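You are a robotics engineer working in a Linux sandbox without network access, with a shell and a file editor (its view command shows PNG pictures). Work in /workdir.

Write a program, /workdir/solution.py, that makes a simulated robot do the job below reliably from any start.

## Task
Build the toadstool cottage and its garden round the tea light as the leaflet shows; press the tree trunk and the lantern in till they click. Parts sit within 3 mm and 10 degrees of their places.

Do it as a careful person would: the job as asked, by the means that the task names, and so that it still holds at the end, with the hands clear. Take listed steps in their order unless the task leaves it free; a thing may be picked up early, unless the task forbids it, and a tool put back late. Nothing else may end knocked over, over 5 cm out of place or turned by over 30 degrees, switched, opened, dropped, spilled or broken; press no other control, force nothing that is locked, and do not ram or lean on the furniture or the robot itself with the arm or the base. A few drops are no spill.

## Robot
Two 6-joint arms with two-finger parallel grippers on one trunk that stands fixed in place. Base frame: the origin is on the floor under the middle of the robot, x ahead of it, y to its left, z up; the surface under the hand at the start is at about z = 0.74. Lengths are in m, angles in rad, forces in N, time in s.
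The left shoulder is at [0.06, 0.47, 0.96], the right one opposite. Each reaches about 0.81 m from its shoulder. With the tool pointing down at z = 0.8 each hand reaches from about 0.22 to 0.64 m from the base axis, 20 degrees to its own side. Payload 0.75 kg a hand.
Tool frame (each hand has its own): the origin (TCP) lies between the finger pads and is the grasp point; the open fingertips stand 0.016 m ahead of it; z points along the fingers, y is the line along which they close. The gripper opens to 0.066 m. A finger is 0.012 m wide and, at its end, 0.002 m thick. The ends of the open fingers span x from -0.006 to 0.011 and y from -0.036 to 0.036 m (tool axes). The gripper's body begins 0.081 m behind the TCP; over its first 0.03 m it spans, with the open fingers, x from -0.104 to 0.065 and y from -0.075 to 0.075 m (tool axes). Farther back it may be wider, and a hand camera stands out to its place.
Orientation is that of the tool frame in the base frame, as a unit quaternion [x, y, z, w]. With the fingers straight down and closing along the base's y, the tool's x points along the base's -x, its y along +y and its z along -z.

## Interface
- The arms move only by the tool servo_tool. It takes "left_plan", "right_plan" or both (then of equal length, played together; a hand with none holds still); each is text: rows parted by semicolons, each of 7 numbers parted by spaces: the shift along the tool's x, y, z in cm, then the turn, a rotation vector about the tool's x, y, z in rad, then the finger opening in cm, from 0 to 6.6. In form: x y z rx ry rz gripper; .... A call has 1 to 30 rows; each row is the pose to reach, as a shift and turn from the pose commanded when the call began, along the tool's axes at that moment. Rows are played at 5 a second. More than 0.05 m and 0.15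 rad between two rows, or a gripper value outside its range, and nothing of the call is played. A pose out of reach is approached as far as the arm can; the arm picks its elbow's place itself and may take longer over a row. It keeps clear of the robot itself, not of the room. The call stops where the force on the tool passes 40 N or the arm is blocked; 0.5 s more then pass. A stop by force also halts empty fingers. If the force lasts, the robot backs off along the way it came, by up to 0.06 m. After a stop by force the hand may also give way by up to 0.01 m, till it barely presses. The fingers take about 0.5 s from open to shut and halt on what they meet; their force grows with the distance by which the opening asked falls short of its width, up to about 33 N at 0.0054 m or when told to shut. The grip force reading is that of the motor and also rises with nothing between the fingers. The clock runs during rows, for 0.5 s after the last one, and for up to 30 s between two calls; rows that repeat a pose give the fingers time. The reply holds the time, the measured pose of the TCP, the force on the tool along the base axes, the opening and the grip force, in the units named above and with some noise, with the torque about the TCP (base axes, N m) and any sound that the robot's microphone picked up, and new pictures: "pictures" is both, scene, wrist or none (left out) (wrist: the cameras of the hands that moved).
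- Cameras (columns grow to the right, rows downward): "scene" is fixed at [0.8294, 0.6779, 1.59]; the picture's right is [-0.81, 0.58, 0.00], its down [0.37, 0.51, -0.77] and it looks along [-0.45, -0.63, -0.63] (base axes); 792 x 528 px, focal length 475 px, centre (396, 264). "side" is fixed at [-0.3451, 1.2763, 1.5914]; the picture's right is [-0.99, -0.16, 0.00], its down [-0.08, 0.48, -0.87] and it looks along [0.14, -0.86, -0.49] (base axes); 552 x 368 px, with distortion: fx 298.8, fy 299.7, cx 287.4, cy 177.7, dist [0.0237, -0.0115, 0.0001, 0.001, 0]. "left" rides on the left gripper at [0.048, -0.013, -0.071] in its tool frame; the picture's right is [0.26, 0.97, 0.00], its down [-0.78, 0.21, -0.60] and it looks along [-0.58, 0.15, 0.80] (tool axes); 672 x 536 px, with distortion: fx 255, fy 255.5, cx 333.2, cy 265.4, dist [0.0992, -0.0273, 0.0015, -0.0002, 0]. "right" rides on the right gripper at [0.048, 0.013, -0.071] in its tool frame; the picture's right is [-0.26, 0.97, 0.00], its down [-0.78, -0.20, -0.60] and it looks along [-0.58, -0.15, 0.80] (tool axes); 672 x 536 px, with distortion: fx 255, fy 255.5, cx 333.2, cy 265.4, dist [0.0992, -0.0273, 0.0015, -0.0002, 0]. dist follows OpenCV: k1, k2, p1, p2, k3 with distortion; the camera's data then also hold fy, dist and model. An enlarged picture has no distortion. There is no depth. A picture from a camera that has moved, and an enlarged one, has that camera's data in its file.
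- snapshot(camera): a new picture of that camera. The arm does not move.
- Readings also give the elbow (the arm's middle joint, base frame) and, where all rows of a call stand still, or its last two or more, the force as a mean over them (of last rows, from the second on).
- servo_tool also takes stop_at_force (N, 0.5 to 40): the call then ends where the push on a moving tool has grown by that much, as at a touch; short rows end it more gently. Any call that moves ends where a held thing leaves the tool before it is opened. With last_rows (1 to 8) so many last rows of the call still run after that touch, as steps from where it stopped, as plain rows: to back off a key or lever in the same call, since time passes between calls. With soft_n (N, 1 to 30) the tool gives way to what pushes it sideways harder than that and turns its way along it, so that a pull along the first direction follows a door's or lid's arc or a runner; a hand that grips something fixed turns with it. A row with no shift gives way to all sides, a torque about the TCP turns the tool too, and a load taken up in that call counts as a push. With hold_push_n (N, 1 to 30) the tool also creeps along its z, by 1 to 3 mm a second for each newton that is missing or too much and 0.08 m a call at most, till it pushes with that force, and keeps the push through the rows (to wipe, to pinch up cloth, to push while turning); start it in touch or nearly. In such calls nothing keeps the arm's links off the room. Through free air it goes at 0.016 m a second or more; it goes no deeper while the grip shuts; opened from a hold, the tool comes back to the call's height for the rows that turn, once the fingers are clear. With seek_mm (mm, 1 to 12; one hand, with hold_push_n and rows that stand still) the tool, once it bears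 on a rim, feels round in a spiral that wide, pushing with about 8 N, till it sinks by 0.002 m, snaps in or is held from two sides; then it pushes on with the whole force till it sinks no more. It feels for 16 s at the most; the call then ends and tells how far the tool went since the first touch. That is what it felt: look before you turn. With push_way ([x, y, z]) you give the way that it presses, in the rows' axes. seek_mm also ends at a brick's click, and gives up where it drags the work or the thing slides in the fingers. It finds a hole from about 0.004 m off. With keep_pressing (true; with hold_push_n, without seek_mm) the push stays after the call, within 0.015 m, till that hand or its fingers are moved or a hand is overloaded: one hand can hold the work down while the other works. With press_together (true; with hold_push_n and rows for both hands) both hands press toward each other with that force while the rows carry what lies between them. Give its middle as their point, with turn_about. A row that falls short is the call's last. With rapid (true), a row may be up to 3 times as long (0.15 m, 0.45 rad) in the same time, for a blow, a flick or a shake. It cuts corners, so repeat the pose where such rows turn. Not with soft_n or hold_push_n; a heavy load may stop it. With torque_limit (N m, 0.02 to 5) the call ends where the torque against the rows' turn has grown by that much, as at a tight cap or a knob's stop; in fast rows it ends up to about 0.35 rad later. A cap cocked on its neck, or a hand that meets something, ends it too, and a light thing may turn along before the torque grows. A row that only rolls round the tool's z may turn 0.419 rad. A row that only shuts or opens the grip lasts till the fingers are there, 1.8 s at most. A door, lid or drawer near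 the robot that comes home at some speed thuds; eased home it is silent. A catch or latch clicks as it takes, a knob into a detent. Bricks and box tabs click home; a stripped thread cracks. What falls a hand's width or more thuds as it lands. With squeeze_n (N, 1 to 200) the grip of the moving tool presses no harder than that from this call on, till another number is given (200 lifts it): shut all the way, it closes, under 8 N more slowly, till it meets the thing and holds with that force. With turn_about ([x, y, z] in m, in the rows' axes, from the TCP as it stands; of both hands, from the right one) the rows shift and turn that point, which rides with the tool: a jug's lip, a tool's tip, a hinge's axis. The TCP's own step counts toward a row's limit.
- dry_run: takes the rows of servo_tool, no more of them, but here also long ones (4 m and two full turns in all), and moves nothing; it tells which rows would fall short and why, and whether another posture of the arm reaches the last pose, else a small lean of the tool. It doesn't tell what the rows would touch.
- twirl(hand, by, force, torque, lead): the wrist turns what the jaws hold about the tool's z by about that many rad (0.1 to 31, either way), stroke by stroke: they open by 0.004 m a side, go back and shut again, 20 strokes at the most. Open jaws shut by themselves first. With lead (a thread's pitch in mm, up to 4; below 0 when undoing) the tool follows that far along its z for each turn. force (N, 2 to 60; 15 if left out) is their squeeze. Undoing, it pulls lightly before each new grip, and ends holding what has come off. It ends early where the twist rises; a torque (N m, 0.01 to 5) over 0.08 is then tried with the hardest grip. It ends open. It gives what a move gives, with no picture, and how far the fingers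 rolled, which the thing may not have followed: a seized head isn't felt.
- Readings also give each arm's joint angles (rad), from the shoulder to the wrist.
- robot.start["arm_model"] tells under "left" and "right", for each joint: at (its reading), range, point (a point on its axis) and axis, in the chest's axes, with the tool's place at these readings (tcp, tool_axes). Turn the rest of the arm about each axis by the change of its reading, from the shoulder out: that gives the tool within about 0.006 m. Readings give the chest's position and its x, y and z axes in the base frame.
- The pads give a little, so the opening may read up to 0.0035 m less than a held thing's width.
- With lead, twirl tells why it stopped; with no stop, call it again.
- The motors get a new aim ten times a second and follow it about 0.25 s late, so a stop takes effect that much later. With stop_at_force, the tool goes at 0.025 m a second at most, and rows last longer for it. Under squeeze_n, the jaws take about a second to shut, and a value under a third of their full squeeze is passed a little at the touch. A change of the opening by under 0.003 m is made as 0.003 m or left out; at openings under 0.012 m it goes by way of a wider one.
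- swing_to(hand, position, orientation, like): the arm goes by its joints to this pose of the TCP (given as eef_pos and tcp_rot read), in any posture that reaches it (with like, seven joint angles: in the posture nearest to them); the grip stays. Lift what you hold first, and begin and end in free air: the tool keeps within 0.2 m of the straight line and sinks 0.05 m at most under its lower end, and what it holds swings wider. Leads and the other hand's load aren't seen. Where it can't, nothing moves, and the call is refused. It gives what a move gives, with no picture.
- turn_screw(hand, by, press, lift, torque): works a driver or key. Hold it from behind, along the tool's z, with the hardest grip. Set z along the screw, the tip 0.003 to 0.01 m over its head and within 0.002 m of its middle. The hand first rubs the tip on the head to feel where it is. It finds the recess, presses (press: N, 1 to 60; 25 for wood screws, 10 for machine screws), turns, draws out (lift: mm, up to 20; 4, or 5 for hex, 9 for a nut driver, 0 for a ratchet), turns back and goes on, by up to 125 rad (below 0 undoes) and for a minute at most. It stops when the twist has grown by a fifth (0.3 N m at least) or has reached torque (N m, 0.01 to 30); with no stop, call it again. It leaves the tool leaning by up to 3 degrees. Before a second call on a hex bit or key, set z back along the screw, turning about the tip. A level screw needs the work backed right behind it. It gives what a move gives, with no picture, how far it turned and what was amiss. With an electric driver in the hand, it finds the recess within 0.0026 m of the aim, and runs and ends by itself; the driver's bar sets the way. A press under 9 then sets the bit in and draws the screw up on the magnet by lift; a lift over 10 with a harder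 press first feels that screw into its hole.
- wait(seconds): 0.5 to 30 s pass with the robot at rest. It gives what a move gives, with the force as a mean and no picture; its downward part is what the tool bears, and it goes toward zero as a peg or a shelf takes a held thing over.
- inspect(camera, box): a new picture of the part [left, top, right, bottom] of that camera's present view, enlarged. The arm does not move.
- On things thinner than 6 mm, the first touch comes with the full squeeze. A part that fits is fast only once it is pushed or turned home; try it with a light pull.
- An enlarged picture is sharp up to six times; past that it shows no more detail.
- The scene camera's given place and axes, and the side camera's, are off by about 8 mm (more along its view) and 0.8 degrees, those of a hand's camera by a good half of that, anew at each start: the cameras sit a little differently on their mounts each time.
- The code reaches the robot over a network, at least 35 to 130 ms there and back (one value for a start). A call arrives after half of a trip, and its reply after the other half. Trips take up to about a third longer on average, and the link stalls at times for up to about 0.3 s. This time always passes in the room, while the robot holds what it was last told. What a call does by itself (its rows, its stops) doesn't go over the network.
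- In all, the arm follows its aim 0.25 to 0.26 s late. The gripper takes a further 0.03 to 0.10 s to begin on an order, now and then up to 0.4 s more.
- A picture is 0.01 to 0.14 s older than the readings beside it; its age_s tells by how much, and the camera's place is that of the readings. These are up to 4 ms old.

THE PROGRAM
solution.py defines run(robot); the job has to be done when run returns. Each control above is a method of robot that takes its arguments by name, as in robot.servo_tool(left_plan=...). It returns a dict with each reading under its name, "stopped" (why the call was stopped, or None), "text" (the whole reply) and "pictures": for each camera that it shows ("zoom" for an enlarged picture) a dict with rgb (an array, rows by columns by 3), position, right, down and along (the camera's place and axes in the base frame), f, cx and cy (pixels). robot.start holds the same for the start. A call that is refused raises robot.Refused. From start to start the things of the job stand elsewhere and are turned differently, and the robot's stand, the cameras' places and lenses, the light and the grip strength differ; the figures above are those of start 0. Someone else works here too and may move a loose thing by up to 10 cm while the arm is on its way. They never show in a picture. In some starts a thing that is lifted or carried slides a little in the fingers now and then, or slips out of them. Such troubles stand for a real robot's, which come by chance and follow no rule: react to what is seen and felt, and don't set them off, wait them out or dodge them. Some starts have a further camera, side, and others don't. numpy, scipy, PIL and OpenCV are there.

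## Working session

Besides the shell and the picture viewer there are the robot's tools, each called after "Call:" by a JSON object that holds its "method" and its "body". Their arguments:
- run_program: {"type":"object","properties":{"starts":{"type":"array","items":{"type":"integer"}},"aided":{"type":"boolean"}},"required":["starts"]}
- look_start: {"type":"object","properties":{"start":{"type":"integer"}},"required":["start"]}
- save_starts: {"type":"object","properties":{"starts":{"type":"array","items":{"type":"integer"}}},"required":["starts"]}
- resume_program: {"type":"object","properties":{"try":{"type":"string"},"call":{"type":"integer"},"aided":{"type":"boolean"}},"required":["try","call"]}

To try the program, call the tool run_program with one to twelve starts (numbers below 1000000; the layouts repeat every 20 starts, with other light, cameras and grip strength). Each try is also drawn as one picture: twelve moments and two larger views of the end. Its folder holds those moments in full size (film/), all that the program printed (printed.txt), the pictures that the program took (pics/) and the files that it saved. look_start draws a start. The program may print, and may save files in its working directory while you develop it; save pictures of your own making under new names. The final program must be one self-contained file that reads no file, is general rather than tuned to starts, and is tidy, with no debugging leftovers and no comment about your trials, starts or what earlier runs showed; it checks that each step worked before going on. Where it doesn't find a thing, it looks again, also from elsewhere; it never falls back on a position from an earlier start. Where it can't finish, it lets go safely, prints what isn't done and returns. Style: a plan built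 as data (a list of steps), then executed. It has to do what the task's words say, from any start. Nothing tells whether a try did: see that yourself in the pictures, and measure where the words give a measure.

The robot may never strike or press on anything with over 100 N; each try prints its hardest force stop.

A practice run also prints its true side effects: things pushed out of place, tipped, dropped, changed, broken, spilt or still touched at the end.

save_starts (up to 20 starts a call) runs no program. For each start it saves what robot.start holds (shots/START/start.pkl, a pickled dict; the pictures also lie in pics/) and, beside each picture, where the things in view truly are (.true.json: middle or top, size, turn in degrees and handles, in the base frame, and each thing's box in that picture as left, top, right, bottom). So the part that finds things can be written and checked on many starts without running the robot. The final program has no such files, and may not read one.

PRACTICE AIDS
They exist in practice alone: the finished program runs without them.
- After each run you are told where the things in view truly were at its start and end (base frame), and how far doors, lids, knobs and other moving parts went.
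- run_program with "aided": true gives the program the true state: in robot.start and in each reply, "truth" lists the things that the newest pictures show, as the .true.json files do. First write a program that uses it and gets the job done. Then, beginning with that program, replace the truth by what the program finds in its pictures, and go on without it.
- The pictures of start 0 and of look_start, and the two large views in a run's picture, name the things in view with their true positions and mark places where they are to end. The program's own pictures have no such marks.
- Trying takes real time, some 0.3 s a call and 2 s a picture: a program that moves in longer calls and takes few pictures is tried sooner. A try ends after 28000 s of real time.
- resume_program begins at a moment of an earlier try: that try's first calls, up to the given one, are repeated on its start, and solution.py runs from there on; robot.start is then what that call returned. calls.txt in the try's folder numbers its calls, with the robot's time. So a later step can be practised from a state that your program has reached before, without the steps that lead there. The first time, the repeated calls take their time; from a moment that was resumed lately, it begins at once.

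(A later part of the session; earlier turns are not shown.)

```bash
cd /workdir; ls; wc -l src/*; cat src/l_work.py
```

```text
dev
pics
runs
shots
solution.py
src
start0
    94 src/a_geom.py
   188 src/b_shape.py
   163 src/c_view.py
   171 src/d_parts.py
   146 src/e_fit.py
   172 src/f_kinematics.py
    26 src/g_hand.py
   261 src/h_arm.py
   271 src/i_world.py
   252 src/j_plan.py
   206 src/k_crew.py
   390 src/l_work.py
  2340 total


# ---------------------------------------------------------------- taking and placing

SQUEEZE, FULL_SQUEEZE, CLICK_FORCE = 20, 200, 31
# How far a thing may be turned and shifted from where it is expected.
UNSEEN, IN_HAND, STEADY = (15 * DEG, 2 * MM), (6 * DEG, 2 * MM), (0.7 * DEG, 0.7 * MM)
SEATED = 12 * DEG, 2.5 * MM
HOVER = 4.5 * MM        # how far over the mouth of its seat a part is lined up
UNCLICKED = 0.7 * MM    # a part that has not clicked stands higher than this over its seat
ROUNDS = 16


class Surprise(Mishap):
    """A closer look has shown a thing to lie otherwise than it was planned for."""


class Handler(Crew):
    def study(self, arm, thing, hold, doubt):
        """Adds a close look to what is known of a loose thing."""
        views = self.look(arm, corners(thing))
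        self.measure(thing, views, doubt, thing.views)
        thing.views = thing.views[-6:] + views[1:]
        if thing.strays(hold.pose.T, 7 * DEG, 3 * MM):
            raise Surprise(f"the {thing.name} lies otherwise than it seemed")

    def line_up(self, arm, goal, axis):
        """Brings the point between the fingertips to the goal, as the camera sees it; gives where it has got to."""
        for attempt in range(6):
            pad = arm.view.tool @ pose(p=PAD)
            step = difference(goal, pad)
            step[:3] *= norm(step[:3]) > (1.5 + 0.5 * attempt) * DEG
            if not step[:3].any() and norm(sideways(step[3:], axis)) < (0.9 + 0.15 * attempt) * MM and norm(step[3:]) < 5 * MM:
                return pad[:3, 3]
            arm.settle(step, pad[:3, 3], axis, 0.7 * MM)
            arm.look()
        raise Mishap(f"the {arm.side} hand can't be lined up")

    def grasp(self, arm, thing, hold):
        """Looks at a thing from two sides, and shuts the fingers on it."""
        grasp, axis = inverse(thing.T) @ hold.tool, hold.pose.axis
        rise = axis * ((corners(thing) @ axis).max() - (corners(*fingers(hold.tool, hold.opening)) @ axis).min() + 6 * MM)
        self.park(self.other(arm))
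        self.watch(arm, thing, arm.foresee(shifted(hold.tool, rise)))
        self.study(arm, thing, hold, UNSEEN)
        self.travel(arm, shifted(thing.T @ grasp, rise + 2 * MM * axis), axis, span=hold.opening, pictures="wrist")
        self.study(arm, thing, hold, UNSEEN)
        lead = np.zeros(3)
        for attempt in range(5):
            goal = shifted(thing.T @ grasp @ pose(p=PAD), lead)
            pad = self.line_up(arm, shifted(goal, rise), axis)
            arm.slide(goal[:3, 3] - pad, pad, 4 * MM, pictures="wrist")
            self.measure(thing, self.look(arm, corners(thing)), (1 * DEG, 0.7 * MM))
            miss = apply(thing.T @ grasp, PAD) - apply(arm.view.tool, PAD)
            if norm(miss) < (2 + 0.3 * attempt) * MM:
                break
            lead += np.clip(0.6 * miss, -1.5 * MM, 1.5 * MM)
            arm.slide(rise, pad, 4 * MM, pictures="wrist")
            arm.look()
        else:
            raise Mishap(f"the fingers don't get round the {thing.name}")
        grip, thing.views = inverse(arm.view.tool) @ thing.T, []
        arm.play([arm.aim] * 3, span=0, squeeze_n=SQUEEZE)
        if not -4.5 * MM < arm.opening - hold.width < 3 * MM:
            arm.play([arm.aim] * 3, span=hold.opening)
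            raise Mishap(f"the fingers have not closed on the {thing.name}")
        arm.held, arm.grip, arm.width = thing, grip, arm.opening

    def lift(self, arm, axis):
        arm.slide(axis * 35 * MM, arm.held.centre, 4 * MM, pictures="wrist")
        self.check_grip(arm, self.look(arm, corners(arm.held)), (3 * DEG, 1.5 * MM))

    def check_grip(self, arm, views, doubt=IN_HAND):
        arm.held.T = arm.view.tool @ arm.grip
        self.measure(arm.held, views, doubt)
        arm.grip = inverse(arm.view.tool) @ arm.held.T

    def hold_for(self, arm, poses):
        """How the hand can bring what it holds to one of these poses."""
        grasps = Grasps(arm.held.shape, [(inverse(arm.grip), min(arm.opening + 1.5 * MM, WIDE_OPEN - 8 * MM), 0.0)])
        grasps.fitting[0] = True
        leg = best_leg([Station(self.world, arm, arm.held, grasps, poses, leeway=1.0)])
        if not leg.holds:
            raise NoWay(f"the {arm.held.name} can't be put there as it is held")
        return leg.holds[0]

    def let_go(self, arm, hold):
        thing, arm.held = arm.held, None
        arm.play([arm.aim] * 3, span=hold.opening)
        arm.slide(hold.pose.axis * 25 * MM, thing.centre, 4 * MM, pictures="wrist")

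    def put_down(self, arm, poses):
        thing, hold = arm.held, self.hold_for(arm, poses)
        self.park(self.other(arm))
        self.travel(arm, shifted(hold.tool, 10 * MM * UP), pictures="wrist")
        with suppress(Mishap):
            self.check_grip(arm, self.look(arm, corners(thing)))
        lowest = corners(thing, *fingers(arm.tool, arm.opening))[:, 2].min()
        arm.slide(-UP * (lowest + 1 * MM), thing.centre)
        self.let_go(arm, hold)
        thing.T, thing.moves = shifted(thing.T, -UP * corners(thing)[:, 2].min()), thing.moves + 1


class Fitting:
    """Brings the part in an arm's hand into its seat, while the other arm's camera watches."""

    def __init__(self, crew, arm, step, hold):
        self.crew, self.arm, self.step, self.hold = crew, arm, step, hold
        self.part, self.host = arm.held, crew.world.named(step.host)[0]
        self.seat, self.planned = inverse(self.host.T) @ hold.pose.T, arm.grip
        for listener in crew.arms:
            listener.heard = ""

    @property
    def goal(self):
        return self.part.kind.nearest(self.host.T @ self.seat, self.part.T)

    @property
    def axis(self):
        return self.goal[:3, 2]

    @property
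    def foot(self):
        return self.part.T[:3, 3]

    @property
    def height(self):
        return (self.foot - self.goal[:3, 3]) @ self.axis

    @property
    def aside(self):
        return norm(sideways(self.foot - self.goal[:3, 3], self.axis))

    @property
    def entered(self):
        return self.height < self.step.depth - 2 * MM and self.aside < 2.5 * MM

    @property
    def clicked(self):
        return any(sound in arm.heard for arm in self.crew.arms for sound in ("snap", "click"))

    def sight(self):
        """Measures the part from both hands, against its host or, where that is hidden, against what carries the host."""
        crew, points, landmark = self.crew, corners(self.part, Body(self.part.shape, self.goal)), self.host
        own, other = crew.look(self.arm, points), crew.look(crew.other(self.arm), points)
        while landmark.host and not crew.world.in_sight(landmark, own + other):
            landmark = landmark.host
        if landmark.host:
            landmark.straighten()
        crew.measure(landmark, own + other, STEADY)
        crew.anchor(own, landmark)
        crew.anchor(other, landmark)
        if self.arm.held:
            crew.check_grip(self.arm, own + other)
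        else:
            crew.measure(self.part, own + other, IN_HAND)

    def arrive(self):
        crew, arm, hold = self.crew, self.arm, self.hold
        crew.park(crew.other(arm))
        if not self.entered:
            crew.travel(arm, shifted(hold.tool, self.axis * (hold.pose.run + HOVER + 4 * MM)), self.axis)
        swept = [body for rise in (0, hold.pose.run + 30 * MM) for body in hand(shifted(hold.tool, self.axis * rise), hold.opening)]
        crew.watch(crew.other(arm), self.part, arm.foresee(arm.tool), swept)
        self.sight()

    def dip(self):
        """Lowers the part a little way into the mouth of its seat, unless it meets the rim."""
        for _ in range(2):
            self.arm.slide(self.axis * (self.step.depth - 4.5 * MM - self.height), self.foot, pictures="wrist")
            self.sight()
            if self.entered or self.height > self.step.depth - 0.8 * MM:
                return

    def enter(self):
        """Lines the part up over the mouth of its seat and lowers it, till it has gone in."""
        arm, depth, failures = self.arm, self.step.depth, 0
        for attempt in range(14):
            if self.entered:
                return
            if self.part.strays(arm.view.tool @ self.planned, 9 * DEG, 3 * MM):
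                raise Mishap(f"the {self.part.name} has shifted in the fingers")
            miss = difference(shifted(self.goal, self.axis * (depth + HOVER)), self.part.T)
            miss[:3] *= norm(miss[:3]) > (1.5 + 0.25 * attempt) * DEG
            if miss[:3].any() or self.aside > (0.6 + 0.05 * attempt) * MM or self.height < depth + 0.7 * MM:
                dither = sideways(self.crew.random.normal(size=3), self.axis) * min(failures * 0.15, 0.5) * MM
                arm.settle(miss + np.r_[0, 0, 0, dither], self.foot, self.axis, 0.45 * MM)
            else:
                over = arm.aim
                self.dip()
                if self.entered:
                    return
                arm.slide(self.axis * (depth + HOVER - self.height), self.foot)
                arm.play(arm.approach(over, self.axis))
                failures += 1
            self.sight()
        raise Mishap(f"the {self.part.name} doesn't go into its seat")

    def push(self, most):
        """Presses along the axis with a growing force, till there is a click or the force is reached; then eases off."""
        arm, lag = self.arm, self.arm.aim - self.arm.angles
        for force in np.linspace(0, most, int(most / 4) + 2)[1:]:
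            if not self.clicked:
                arm.press(-self.axis * force, self.foot)
        arm.play([*eased([arm.aim, arm.angles + lag]), arm.angles + lag])

    def lower(self):
        """Takes the part down as far as the fingers may go."""
        drop = self.hold.pose.drop
        if self.height > drop + 0.5 * MM:
            self.arm.slide(self.axis * (drop - 1.5 * MM - self.height), self.foot, pictures="wrist")
            self.sight()
        if self.step.click:
            self.arm.play([self.arm.aim] * 2, squeeze_n=FULL_SQUEEZE)
            self.push(CLICK_FORCE)
        elif self.height > drop + 1.5 * MM:
            self.push(8)

    def poke(self):
        """Presses on a part that has stuck on its way, with the fingers closed so far that they bear on its top."""
        arm, span = self.arm, max(self.hold.width - 8 * MM, 0)
        rises = np.arange(-25, 30) * MM
        clear = [room(fingers(shifted(arm.tool, self.axis * rise), span), [self.part], MM) > 0 for rise in rises]
        touch = rises[max((k for k, free in enumerate(clear) if not free), default=0)]
        arm.slide(self.axis * max(touch + 4 * MM, 0), self.foot)
        arm.play([arm.aim] * 3, span=span)
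        arm.slide(self.axis * (min(touch, -4 * MM) - min(self.height, self.hold.pose.drop)), self.foot)
        self.push(6)
        arm.slide(self.axis * 20 * MM, self.foot, 4 * MM, pictures="wrist")
        self.sight()

    def check(self):
        """Looks whether the part that has been let go sits in its seat, and helps it down if it has stuck."""
        part, held_at = self.part, self.part.T
        try:
            part.T = self.goal
            self.sight()
        except Mishap:
            part.T = held_at
            self.sight()
        if self.step.click and not self.clicked and self.height > UNCLICKED:
            raise Mishap(f"the {part.name} has not clicked")
        if part.strays(self.goal, *SEATED) and self.entered and self.height > 0:
            self.poke()
        if part.strays(self.goal, *SEATED):
            raise Mishap(f"the {part.name} is not in its seat")
        self.crew.world.join(part, self.host, self.step.seats)

    def run(self):
        try:
            self.arrive()
            self.enter()
        except Mishap:
            if self.step.click and self.entered:
                self.crew.let_go(self.arm, self.hold)
            elif -HOVER < self.height < self.step.depth + 2 * HOVER and self.aside < 15 * MM:
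                with suppress(Mishap):
                    self.arm.slide(self.axis * (max(self.step.depth - self.height, 0) + 12 * MM), self.foot, 4 * MM)
            raise
        try:
            self.lower()
        finally:
            self.crew.let_go(self.arm, self.hold)
        self.check()


class Builder(Handler):
    def host_of(self, step):
        """The thing that takes the step's parts, if it is ready for them."""
        return next((thing for thing in self.world.named(step.host) if thing.host or thing.name == "base"), None)

    def loose(self, step):
        return [part for part in self.world.named(step.part) if not part.host]

    def lacking(self, step):
        return len(step.seats) - sum(bool(part.host) for part in self.world.named(step.part))

    def vacancies(self, step):
        if not self.host_of(step):
            raise Mishap(f"the {step.host} has not been found")
        taken = [part.T[:3, 3] for part in self.world.named(step.part) if part.host]
        return [T for T in self.host_of(step).T @ step.seats if all(norm(place - T[:3, 3]) > 8 * MM for place in taken)]

    def take_stock(self, plan):
        """Counts as built what is found to sit in its seat, unless it has to click."""
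        for step in plan:
            for part in self.loose(step) if self.host_of(step) and not step.click else ():
                if not all(part.strays(T, *SEATED) for T in self.vacancies(step)):
                    self.world.join(part, self.host_of(step), step.seats)

    def is_lodged(self, part, step):
        """Whether a loose part sticks in one of the step's seats."""
        feet = [apply(inverse(T), part.T[:3, 3]) for T in self.vacancies(step) if angle_between(T[:3, 2], part.T[:3, 2]) < 20 * DEG]
        return any(norm(foot[:2]) < 2.5 * MM and -3 * MM < foot[2] < step.depth - 2 * MM for foot in feet)

    def start_of(self, part, step):
        return Pose(part.T, part.T[:3, 2] if self.is_lodged(part, step) else UP)

    def choose(self, step, poses):
        """A loose part of the step, and the leg that takes it to one of the poses or on the way there."""
        loose = sorted(self.loose(step), key=lambda part: (not self.is_lodged(part, step), -abs(part.centre[1])))
        for leeway, by_stages, part in product((0.0, 0.5, 0.9), (False, True), loose):
            start, leeway = self.start_of(part, step), max(leeway, 0.5 * bool(part.moves))
            leg = (direct_leg(self.world, self.arms, part, [[start], sum(resting_poses(self.world, part), [])], leeway) if by_stages
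                   else first_leg(self.world, self.arms, part, start, poses, leeway))
            if leg.holds and not (by_stages and part.moves > 2 * leeway):
                return part, leg
        raise Mishap(f"there is no way to take the {step.part} to its place" if loose else f"the {step.part} has not been found")

    def fetch(self, step, poses):
        """Takes a loose part of the step into a hand that can bring it to one of the poses, and gives that arm."""
        for _ in range(6):
            part, leg = self.choose(step, poses)
            arm, (start, end) = leg.arm, leg.holds
            with suppress(Surprise):
                self.grasp(arm, part, start)
                if step.click and self.is_lodged(part, step):
                    return arm
                self.lift(arm, start.pose.axis)
                if end.pose.final:
                    return arm
                self.put_down(arm, [end.pose])
        raise Mishap(f"the {step.part} can't be taken in the right way")

    def gather(self, plan):
        """Moves those parts to freer places that the growing cottage would shut off."""
        future = World(self.world.mat, self.world.leaflets)
        future.things = list(self.world.things)
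        for step in plan:
            for part in self.loose(step):
                start = [Pose(part.T, UP)]
                later = direct_leg(future, self.arms, part, [start], 0.0).cost
                if later > 3 and later > 2.5 + direct_leg(self.world, self.arms, part, [start], 0.5).cost:
                    leg = direct_leg(self.world, self.arms, part, [start, sum(resting_poses(self.world, part), [])], 0.5)
                    if leg.holds and part.moves < 2:
                        self.grasp(leg.arm, part, leg.holds[0])
                        self.lift(leg.arm, UP)
                        self.put_down(leg.arm, [leg.holds[1].pose])
            if future.named(step.host):
                future.things += [Thing(step.part, T) for T in future.named(step.host)[-1].T @ step.seats]

    def build(self, step):
        """Puts one more of the step's parts in."""
        poses = seat_poses(step, self.vacancies(step))
        arm = self.fetch(step, poses)
        for tries_left in (3, 2, 1, 0):
            try:
                return Fitting(self, arm, step, self.hold_for(arm, poses)).run()
            except Mishap as mishap:
                if not (tries_left and arm.holds) or isinstance(mishap, NoWay):
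                    raise
                print(f"Once more, as {mishap}.")

    def recover(self):
        """Gets both hands empty and clear."""
        for arm in self.arms:
            if arm.holds:
                as_held = [tuple(-arm.held.T[2, :3]), tuple(arm.grip[2, :3])]
                self.put_down(arm, sum(resting_poses(self.world, arm.held), layovers(self.world, arm.held, as_held, 8 * MM, 7.0)))
            arm.held = None
        for arm in sorted(self.arms, key=lambda arm: -arm.tool[2, 3]):
            try:
                self.park(arm)
            except NoWay:
                arm.swing(REST)

    def work(self, plan):
        """Looks over the mat and builds what is lacking, till a look shows that nothing is."""
        for _ in range(ROUNDS):
            try:
                self.recover()
                self.survey()
                self.take_stock(plan)
                if not any(map(self.lacking, plan)):
                    return
                self.gather(plan)
                for step in plan:
                    while self.lacking(step):
                        self.build(step)
            except (Mishap, ValueError) as mishap:
                print(f"Looking anew, as {mishap}.")
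        with suppress(Mishap):
            self.recover()


def run(robot):
    builder = Builder(robot)
    builder.work(PLAN)
    undone = [step.part for step in PLAN if builder.lacking(step)]
    print(f"Not done: {', '.join(undone)}." if undone else "The cottage and its garden are built.")
```

```bash
cd /workdir; cat src/h_arm.py; cat src/d_parts.py
```

```text
# ---------------------------------------------------------------- an arm and its camera

SHOULDER_HEIGHT, MAT_HEIGHT = 0.96, 0.749           # above the floor; the mat's only roughly
ROW_SHIFT, ROW_TURN, MOST_ROWS = 0.04, 0.13, 30
REST = np.array([0.0, -0.3, 1.85, 0.0, 1.4, 0.0])
STIFFNESS = np.array([165.0, 335.0, 335.0, 60.0, 125.0, 60.0])      # of the joints, in N m per rad
STAND_EDGE = 0.128, -0.105      # x and z of the stand's upper front edge from a shoulder, with a margin
PALM_OUTLINE = np.vstack([PALM.points, np.random.default_rng(0).permutation(PALM.wire)[:40]])
FOREARM_SHAPE = Shape([lathe("dark", [(38, -30, 0), (38, 300, 0)], count=8)])


class Mishap(Exception):
    """Something has not gone as planned."""


class NoWay(Mishap):
    """An arm can't get to a place, and hasn't moved."""


def sag(angles):
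    """How far the joints would hang below their aims without friction."""
    return np.array([0, 0.041, 0.027, 0.15, 0.07, 0]) * levers(angles)


def friction(angles):
    """How far a moving joint trails its aim."""
    return np.array([0.0024, 0, 0.007, 0.0028, 0.0035, 0.0035]) + np.array([0, 0.028, 0, 0, 0, 0]) * levers(angles)


def clears_stand(angles):
    """Whether the hand keeps off the robot's own stand."""
    T = forward(angles)
    x, z = (T[..., k, :3] @ PALM_OUTLINE.T + T[..., k, 3:] for k in (0, 2))
    return ((x > STAND_EDGE[0]) | (z > STAND_EDGE[1])).all(-1)


def leaning(azimuth, tilt, roll=0.0):
    """The tool's axes when it points down, leaning toward the azimuth, with its camera behind at no roll."""
    return spin(2, azimuth) @ spin(1, -np.asarray(tilt)) @ np.diag([-1.0, 1.0, -1.0]) @ spin(2, roll)


def sideways(shift, axis):
    return shift - axis * (shift @ axis)


def damped(shift, axis):
    """A correction that takes small misses for what they mostly are: the motors' chance."""
    aside = sideways(shift, axis)
    return shift - np.clip(0.35 * aside, -0.3 * MM, 0.3 * MM) - axis * np.clip(0.6 * shift @ axis, -1.2 * MM, 1.2 * MM)


def rows_between(angles):
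    """How many rows each step from one set of angles to the next takes."""
    steps = differences(forward(angles[1:]), forward(angles[:-1]))
    return np.maximum(norm(steps[:, :3]) / ROW_TURN, norm(steps[:, 3:]) / ROW_SHIFT)


def eased(path):
    """Rows of angles along a polygon of angles, speeding up and slowing down gently."""
    if len(path) < 2:
        return []
    fine = np.vstack([path[0], *(np.linspace(a, b, 12)[1:] for a, b in zip(path, path[1:]))])
    length = np.r_[0, np.cumsum(rows_between(fine) + 1e-9)]
    count = int(np.ceil(length[-1])) + 2
    speeds = np.minimum(np.minimum(np.arange(1, count + 1), np.arange(count, 0, -1)), 3)
    while length[-1] * speeds.max() / speeds.sum() > 1:
        speeds = np.insert(speeds, len(speeds) // 2, speeds.max())
    stations = np.cumsum(speeds) / speeds.sum() * length[-1]
    return np.array([np.interp(stations, length, column) for column in fine.T]).T


class Arm:
    def __init__(self, robot, side):
        self.robot, self.side = robot, side
        self.sign = 1 if side == "right" else -1
        self.socket = np.array([0.06, -0.47 * self.sign, SHOULDER_HEIGHT])      # the shoulder as the robot itself reckons
        self.held, self.grip, self.width = None, np.eye(4), 0.0     # the thing in the hand, its pose in the tool's frame
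        self.heard = ""
        self.read(robot.start)
        self.aim, self.aim_known, self.span = self.angles.copy(), False, WIDE_OPEN
        self.pull = np.zeros(6)                                     # how far the aims lead the joints against friction
        self.senses = np.ones(6)                                    # in which the joints turn as the tool comes to its place
        mount = inverse(shifted(forward(self.angles), self.socket)) @ given_pose(robot.start["pictures"][side])
        self.calibration = Calibration(self.socket - MAT_HEIGHT * UP, mount)
        self.mat_colours = []

    def read(self, reply):
        turned = Rotation.from_quat(reply[self.side + "_tcp_rot"]).as_matrix()
        self.angles = backward(pose(turned, reply[self.side + "_eef_pos"] - self.socket))
        if np.isnan(self.angles).any():
            self.angles = np.delete(reply[self.side + "_joint angles"], 2) * (self.sign, 1, 1, self.sign, 1, self.sign)
        self.opening = reply[self.side + "_opening"]
        self.force = np.array(reply.get(self.side + "_mean force", reply[self.side + "_ft_force"]))
        self.torque = np.array(reply[self.side + "_ft_torque"])
        self.reply, self.heard = reply, self.heard + str(reply.get("heard", ""))
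        if self.held:
            self.held.T = self.tool @ self.grip

    def order(self, control, **arguments):
        """Calls one of the robot's moving controls."""
        try:
            self.read(control(**arguments))
        except self.robot.Refused as refusal:
            raise Mishap(f"a move of the {self.side} arm was refused: {refusal}") from refusal
        trouble = self.reply["stopped"] or ("out of reach" in self.reply["text"] and "a pose is out of reach")
        if trouble:
            self.aim, self.aim_known = self.angles - sag(self.angles), False
            raise Mishap(f"the {self.side} arm was stopped: {trouble}")

    @property
    def tool(self):
        return self.calibration.tool(self.angles)

    @property
    def holds(self):
        """Whether the thing that was taken is still between the fingers."""
        return bool(self.held) and self.opening > min(self.width / 2, 5 * MM)

    def bodies(self, angles=None, opening=None):
        """The fingers, the palm and the forearm at these readings."""
        angles = self.angles if angles is None else angles
        _, axes, points = chain(angles)
        forearm = self.calibration.shoulder @ pose(shortest_turn(UP, axes[3]), points[2])
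        return [*hand(self.calibration.tool(angles), self.opening if opening is None else opening), Body(FOREARM_SHAPE, forearm)]

    def swing(self, aim):
        """Goes by the joints to an aim that is given outright, after which the arm's aim is known again."""
        T, a = shifted(forward(aim), self.socket), aim
        self.order(self.robot.swing_to, hand=self.side, position=T[:3, 3].tolist(),
                   orientation=Rotation.from_matrix(T[:3, :3]).as_quat().tolist(),
                   like=[self.sign * a[0], a[1], 0.0, a[2], self.sign * a[3], a[4], self.sign * a[5]])
        self.aim, self.aim_known = np.array(aim), True

    def play(self, aims, span=None, **options):
        """Plays rows of aims, with the fingers asked to this span."""
        aims = np.vstack([self.aim, *aims])
        if np.isnan(aims).any():
            raise Mishap("a pose is out of reach")
        aims = np.vstack([np.linspace(a, b, int(rows / 1.08) + 2)[1:] for a, b, rows in zip(aims, aims[1:], rows_between(aims))])
        self.span = self.span if span is None else span
        for first in range(0, len(aims), MOST_ROWS):
            part, last = aims[first:first + MOST_ROWS], first + MOST_ROWS >= len(aims)
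            steps = differences(inverse(forward(self.aim)) @ forward(part), np.eye(4))
            rows = np.c_[steps[:, 3:] * 100, steps[:, :3], np.full(len(part), self.span * 100)]
            plan = "; ".join(" ".join(f"{v:.5f}" for v in row) for row in rows)
            self.order(self.robot.servo_tool, **{self.side + "_plan": plan}, **options if last else {})
            for aim, limit in zip(part, friction(part)):
                self.aim, self.pull = aim, np.clip(self.pull + aim - self.aim, -limit, limit)

    def glide(self, shifts, point):
        """Aims that shift a point which rides with the tool, while the commanded turn stays as it is."""
        local, lag = apply(inverse(self.tool), point), self.aim - self.angles
        T = np.tile(forward(self.aim), (len(shifts), 1, 1))
        for _ in range(3):
            tools = self.calibration.tool(backward(T) - lag)
            T[:, :3, 3] += (point + shifts - tools[:, :3, :3] @ local - tools[:, :3, 3]) @ self.calibration.shoulder[:3, :3]
        return backward(T)

    def heading(self, angles, shift):
        """How the joints turn from these readings when the tool is shifted."""
        tool = self.calibration.tool(angles)
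        return self.calibration.angles(shifted(tool, shift)) - self.calibration.angles(tool)

    def take_up(self, senses):
        """How much farther the aims have to lead if the shoulder is to turn back, with the joints in these senses."""
        lead = senses * friction(self.aim) - self.pull
        return lead * (abs(lead[1]) > 0.008)

    def approach(self, aim, axis):
        """Rows that come down the axis to an aim from beyond the joints' friction, which then holds them back alike each time."""
        back = -self.senses * np.maximum(np.abs(20 * self.heading(aim, MM * axis)), 2 * friction(aim) + (0.007, 0.016, 0.012, 0, 0, 0))
        wrists = chain(np.array([aim, aim + back]))[2][:, -1]
        shares = [1, 1, 1, 0.75, 0.52, 0.35, 0.22, 0.12, 0.05, 0, 0, 0]
        return backward(np.array([shifted(forward(aim), (wrists[1] - wrists[0]) * share) for share in shares]))

    def descent(self, tool, axis):
        """Rows that bring the tool down the axis to about this pose."""
        angles = self.calibration.angles(tool)
        if np.isnan(angles).any():
            raise NoWay(f"a pose is out of the {self.side} arm's reach")
        self.senses = np.where(self.heading(angles, -MM * axis) < 0, -1, 1)
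        return self.approach(angles - sag(angles) + friction(angles) * self.senses, axis)[1:]

    def correct(self, twist, shift, point, axis):
        """Comes down the axis anew, turned about the point and shifted."""
        if twist.any():
            goal = pose(turn(twist), point + shift) @ shifted(self.tool, -point)
            aim = self.aim + self.calibration.angles(goal) - self.calibration.angles(self.tool)
        else:
            aim = self.glide(shift[None], point)[0]
        self.play(self.approach(aim + self.take_up(self.senses), axis))

    def settle(self, step, point, axis, tolerance):
        """Turns the tool about the point and shifts it by the step, over again till the readings tell that it has arrived."""
        local, goal, twist = apply(inverse(self.tool), point), point + step[3:], step[:3]
        for attempt in range(8):
            self.correct(twist, damped(goal - point, axis), point, axis)
            point, twist = apply(self.tool, local), np.zeros(3)
            if norm(sideways(goal - point, axis)) < tolerance * (1 + 0.08 * attempt) and abs((goal - point) @ axis) < 3 * MM:
                break

    def slide(self, shift, point, pace=2 * MM, **options):
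        """Goes straight by the shift."""
        count = int(norm(shift) / pace) + 1
        aims = self.glide(np.outer(np.minimum(np.arange(1, count + 3) / count, 1), shift), point)
        self.play(aims + self.take_up(np.clip((aims[-1] - self.aim) / 0.003, -1, 1)), **options)

    def press(self, force, point):
        """Loads each joint so that the tool, which is in touch, presses at the point with this force and no other."""
        T, axes, points = chain(self.angles)
        wanted = np.cross(axes, apply(T @ inverse(self.tool), point) - points) @ force
        present = -np.cross(axes, T[:3, 3] - points) @ self.force - axes @ self.torque
        self.play(self.aim + np.outer([0.35, 0.7, 1, 1, 1], 0.85 * (wanted - present) / STIFFNESS))

    def look(self):
        """A picture from the hand, located by the grid as far as that shows."""
        if self.side not in self.reply["pictures"] or self.reply is self.robot.start:
            self.play([self.aim], pictures="wrist")
        picture = self.reply["pictures"].pop(self.side)
        expected, covariance = self.calibration.expect(self.angles)
        view = self.view = View(picture, expected)
        view.angles, view.opening, view.sighting = self.angles, self.opening, None
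        doubt = np.sqrt(np.diag(covariance))
        found = fit_grid(view, (3 * doubt[:3].max() + 0.01, 3 * doubt[5] + 2 * MM))
        if found:
            view.sighting = Sighting(self.angles, *found[:2])
            self.calibration.learn(view.sighting)
            self.mat_colours.append(found[2])
        return self.locate(view)

    def foresee(self, tool):
        """The view, without a picture of its own, that the camera would have with the tool at this pose."""
        view = View(self.robot.start["pictures"][self.side], tool @ self.calibration.mount)
        view.screens = fingers(tool, self.opening)
        return view

    def locate(self, view):
        """Gives the view the pose that the grid and the calibration agree on."""
        view.T, covariance = self.calibration.expect(view.angles)
        if view.sighting and view.sighting.placed:
            information, miss = view.sighting.information, difference(view.sighting.T, view.T)
            view.T = nudged(view.T, np.linalg.solve(np.linalg.inv(covariance) + information, information @ miss))
        if self.mat_colours:
            view.balance = MAT_COLOUR / np.median(self.mat_colours[:20], axis=0)
        view.tool = view.T @ inverse(self.calibration.mount)
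        view.screens = fingers(view.tool, view.opening)
        return view

    def enlarge(self, points, border=1.25):
        """An enlarged picture round these points, from where the last picture was taken."""
        view = self.view
        pixels = view.project(np.reshape(points, (-1, 3)))
        middle, extent = (pixels.min(0) + pixels.max(0)) / 2, np.ptp(pixels, axis=0) * border
        size = view.size * np.clip((extent / view.size).max(), 1 / 6, 1)
        corner = np.clip(middle - size / 2, 0, view.size - size)
        box = np.r_[corner, corner + size].round().astype(int).tolist()
        picture = self.robot.inspect(camera=self.side, box=box)["pictures"]["zoom"]
        close = View(picture, view.T @ inverse(view.given) @ given_pose(picture))
        close.balance, close.screens = view.balance, view.screens
        return close

# ---------------------------------------------------------------- the kit, in millimetres from the middle of each foot

LAWN_TOP = 20.0
PLINTH = np.array([12.0, 24.0])
TREE_HOLE, LANTERN_HOLE = (20.0, -54.0), (-26.0, -62.0)
FENCE_PLACES = [((-34.0, 62.0), -28 * DEG), ((-42.0, -18.0), 0.0)]
SPOT_LEAN = 28 * DEG


def ring_of(piece, count):
    return [piece.moved(rot_z(2 * np.pi * k / count)) for k in range(count)]


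def hole(radius, x, y, z):
    return disc("hole", radius).moved(p=(x, y, z))


def base_shape():
    fence_holes = [np.r_[place, 0] + rot_z(yaw) @ [0, y, 0] for place, yaw in FENCE_PLACES for y in (-14, 14)]
    stones = [(-27, 24, 0.0), (-38, 22, 0.31), (-49, 25, -0.16)]
    return Shape([lathe("brown", [(61, 0, 0), (61, 8.6, 1)], 35, 64), lathe("lawn", [(58, 8, 0), (58, LAWN_TOP, 3.9)], 35, 64),
                  block("stone", (*(PLINTH - 20.3), 17), (*(PLINTH + 20.3), 26), 2)]
                 + [hole(2.32, x, y, 19.2) for x, y, _ in fence_holes]
                 + [hole(2.82, *place, 19.2) for place in (TREE_HOLE, LANTERN_HOLE)]
                 + [mark("stone", circle(24) * (4.1, 6.8)).moved(rot_z(yaw), (x, y, 20.4)) for x, y, yaw in stones])


def light_shape():
    return Shape([lathe("white", [(15, 0, 0.3), (15, 16.4, 0.7)]),
                  lathe("flame", [(2.14, 16.4, 0), (3.9, 22, 0), (2.85, 26.6, 0), (0.68, 31.1, 0)], count=16)])


def wall_shape():
    """The door's slot faces -x, the windows' slots face along y."""
    def side(slot, sill):
        return [block("cream", (21, -28.1, 0), (28.1, 28.1, sill), 1.5),
                block("cream", (21, slot, 0), (28.1, 28.1, 50), 1.5), block("cream", (21, -slot, 0), (28.1, -28.1, 50), 1.5)]
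    sides = [side(0, 50)[:1], side(10, 22), side(11.1, 6.4), side(10, 22)]
    return Shape([piece.moved(rot_z(k * 90 * DEG)) for k, pieces in enumerate(sides) for piece in pieces])


def panel(colour, half_width, core, height):
    """Two faces, square to x, with a groove between them for the wall."""
    face = block(colour, (4.05, -half_width, 0), (7, half_width, height), 1.1)
    return ring_of(face, 2) + [block(colour, (-4.5, -core, 0), (4.5, core, height), 0.4)]


def on_face(piece, y, z):
    return piece.moved(rot_y(90 * DEG) @ rot_z(90 * DEG), (7.3, y, z))


def door_shape():
    return Shape(panel("brown", 14, 10.4, 35.5) + [on_face(disc("yellow", 4.3), 0, 27.4), on_face(disc("yellow", 2.4), 9, 14.7)])


def window_shape():
    panes = [block("yellow", (x * 6.5, y, z - 3.2), (x * 7.35, y * 9, z + 3.2)) for x in (-1, 1) for y in (-1, 1) for z in (6.05, 14.5)]
    return Shape(panel("blue", 13, 9.4, 20.5) + panes)


def roof_shape():
    profile = [(45.4, 0), (46.1, 2.5), (45.45, 7), (43, 13), (38.1, 19), (31.5, 24), (23.4, 28), (7, 31)]
    return Shape([lathe("red", [(r, z, 0) for r, z in profile], count=56), lathe("brown", [(7.5, 30, 0), (7.5, 50, 0.8)], count=24)]
                 + ring_of(disc("hole", 2.4).moved(rot_y(SPOT_LEAN), (26.5, 0, 25.6)), 4))


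def peg(colour, radius, length):
    return lathe(colour, [(radius - 0.9, 0, 0), (radius, 1.3, 0), (radius, length, 0)], count=16)


def spot_shape():
    return Shape([peg("wood", 1.96, 12), lathe("white", [(8.3, 11.75, 1.76), (8.3, 20.1, 2.98)], count=32)])


def trunk_shape():
    return Shape([peg("wood", 2.5, 11.5), lathe("brown", [(7.7, 11, 0.5), (6.7, 30.9, 0.5)], count=24),
                  lathe("wood", [(2, 30, 0), (2, 71.5, 0), (1.06, 72.8, 0)], count=16)])


def tier_shape(colour, skirt, cone, lobe, bore):
    """skirt: radius and height of the solid foot; lobe: how far the nine lobes reach, their radius and height."""
    reach, radius, height = lobe
    lobes = ring_of(lathe(colour, [(radius, 0, 1), (radius, height, 2.5)], count=16).moved(p=(reach - radius, 0, 0)), 9)
    pieces = [lathe(colour, [(skirt[0], 0, 1), (*skirt, 2)], count=27), lathe(colour, [(r, z, 0) for r, z in cone], count=27)]
    return Shape(pieces + lobes + ([hole(2.6, 0, 0, cone[-1][1] - 0.4)] if bore else []))


def fence_shape():
    """It runs along y."""
    posts = [block("white", (-3.57, y - 4.36, 9.3), (3.57, y + 4.36, 36.2), 2.7) for y in (-14, 0, 14)]
    rails = [block("white", (-2, -19.95, z - 2.24), (2, 19.95, z + 2.24), 1) for z in (17.3, 27.4)]
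    return Shape(posts + rails + [peg("wood", 1.96, 10).moved(p=(0, y, 0)) for y in (-14, 14)])


def lantern_shape():
    return Shape([peg("wood", 2.5, 11.5), lathe("iron", [(6.07, 11.15, 0.5), (6.07, 16.3, 1.5)], count=24),
                  lathe("iron", [(3.2, 16, 0), (3.2, 38.5, 0)], count=16),
                  lathe("yellow", [(6.36, 38.1, 0.5), (6.97, 51.4, 0)], count=24),
                  lathe("iron", [(8.6, 51.4, 0.3), (2.6, 57.2, 0)], count=24)])


@dataclass
class Kind:
    shape: Shape
    paint: str              # by which it is looked for
    count: int
    turns: int              # how often it repeats itself round its z axis
    rests: list             # those of its own directions that may point down when it lies about
    grips: list = ()        # the point between the fingertips, the axis they close along, its width, a cost
    mistakes: list = ()     # turns about its middle after which it looks much the same

    @property
    def layovers(self):
        """The ways in which it may be put down: things on pegs lie, the others stand."""
        return [rest for rest in self.rests if rest[0]][-1:] if "wood" in self.shape.colours else [FOOT]

    def nearest(self, goal, T):
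        """Of the poses that look like the goal, the one that is nearest to T."""
        M = goal[:3, :3].T @ T[:3, :3]
        yaw, period = np.arctan2(M[1, 0] - M[0, 1], M[0, 0] + M[1, 1]), 2 * np.pi / self.turns
        return goal @ pose(rot_z(yaw if self.turns == ROUND else np.round(yaw / period) * period))

    @cached_property
    def painted(self):
        return Shape([piece for piece in self.shape.pieces if piece.colour == self.paint])


ROUND = 36
FOOT, HEAD, FACE, BACK, EDGE, OTHER_EDGE = (0, 0, -1), (0, 0, 1), (1, 0, 0), (-1, 0, 0), (0, 1, 0), (0, -1, 0)
HALF_TURN, CUBE_TURNS = [rot_z(np.pi)], Rotation.create_group("O").as_matrix()


def across(*levels, period=10, cost=0.0):
    """Grips across the axis of a round thing, each given by its height and the width there."""
    return [((0, 0, z), rot_z(a * DEG)[:, 1], width, cost) for z, width in levels for a in range(0, period, 10)]


def panel_grips(height, aside, width):
    return ([((0, y, height - 4), FACE, 14, abs(y) * 0.03) for y in (-aside, 0, aside)]
            + [((0, 0, z), EDGE, width, 1.5) for z in (height - 4, height / 2)])


WALL_GRIPS = ([((0, 0, 14), EDGE, 56.2, 0.0)]
              + [((x, 0, z), EDGE, 56.2, 0.3) for x in (-18, 18) for z in (24, 42)]
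              + [((0, y, z), FACE, 56.2, 0.3) for y in (-19, 19) for z in (24, 42)] + [((24.55, 0, 44), FACE, 7.1, 1.0)])
FENCE_GRIPS = ([((0, y, 31.5), FACE, 7.1, abs(y) * 0.02) for y in (-14, 0, 14)]
               + [((x, 0, 28), EDGE, 39.9, 0.5 + abs(x) * 0.2) for x in (-2.5, 0, 2.5)])
LANTERN_GRIPS = across((16, 12.1), (24, 6.4), (46, 13.6), (53, 17)) + [((0, 0, 28.6), axis, 57.2, 1.5) for axis in (HEAD, FOOT)]
SPOT_GRIPS = across((17, 16.6)) + across((14, 16.6), cost=0.5) + across((6, 3.9), cost=1.5)

KINDS = {
    "base": Kind(base_shape(), "lawn", 1, 1, [FOOT], mistakes=HALF_TURN),
    "roof": Kind(roof_shape(), "red", 1, 4, [FOOT], across((45, 15), period=90)),
    "rack": Kind(Shape([block("rack", (-16, -93.2, 0), (16, 93.2, 14), 1)]), "rack", 2, 2, [FOOT]),
    "block": Kind(Shape([block("rack", (-17, -17.5, 0), (17, 17.5, 14), 1)]), "rack", 1, 4, [FOOT]),
    "wall": Kind(wall_shape(), "cream", 1, 1, [FOOT, FACE, BACK, EDGE, OTHER_EDGE], WALL_GRIPS, CUBE_TURNS),
    "tea light": Kind(light_shape(), "flame", 1, ROUND, [FOOT, FACE], across((13, 30), (9, 30))),
    "large tier": Kind(tier_shape("dark green", (22, 8.3), [(20.4, 7), (12, 14.5), (4, 15.7)], (23.4, 8.5, 8.6), True),
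                       "dark green", 1, 9, [FOOT, (0.4, 0, 1)], across((6.5, 46), period=40)),
    "medium tier": Kind(tier_shape("green", (17.1, 8.2), [(15.9, 7), (7.8, 13.6), (3.8, 15)], (18.3, 5.8, 8.6), True),
                        "green", 1, 9, [FOOT, (0.5, 0, 1)], across((6.5, 36), period=40)),
    "small tier": Kind(tier_shape("light green", (12.1, 7.8), [(11.2, 7), (3.35, 23.3), (2, 24.3)], (13.3, 3.6, 8.6), False),
                       "light green", 1, 9, [FOOT, (1, 0, 0.55)], across((6.5, 26.5), period=40)),
    "window": Kind(window_shape(), "blue", 2, 2, [FOOT, FACE, EDGE], panel_grips(20.5, 6, 26)),
    "door": Kind(door_shape(), "brown", 1, 1, [FOOT, BACK, FACE, EDGE, OTHER_EDGE], panel_grips(35.5, 7, 28), HALF_TURN),
    "lantern": Kind(lantern_shape(), "yellow", 1, ROUND, [(1, 0, -0.063), FOOT], LANTERN_GRIPS),
    "trunk": Kind(trunk_shape(), "brown", 1, ROUND, [FOOT, FACE], across((28, 13.8), (22, 14.4))),
    "fence": Kind(fence_shape(), "white", 2, 2, [FOOT, FACE], FENCE_GRIPS),
    "spot": Kind(spot_shape(), "white", 4, ROUND, [FOOT, HEAD, FACE, (1, 0, -0.55)], SPOT_GRIPS),
}
```

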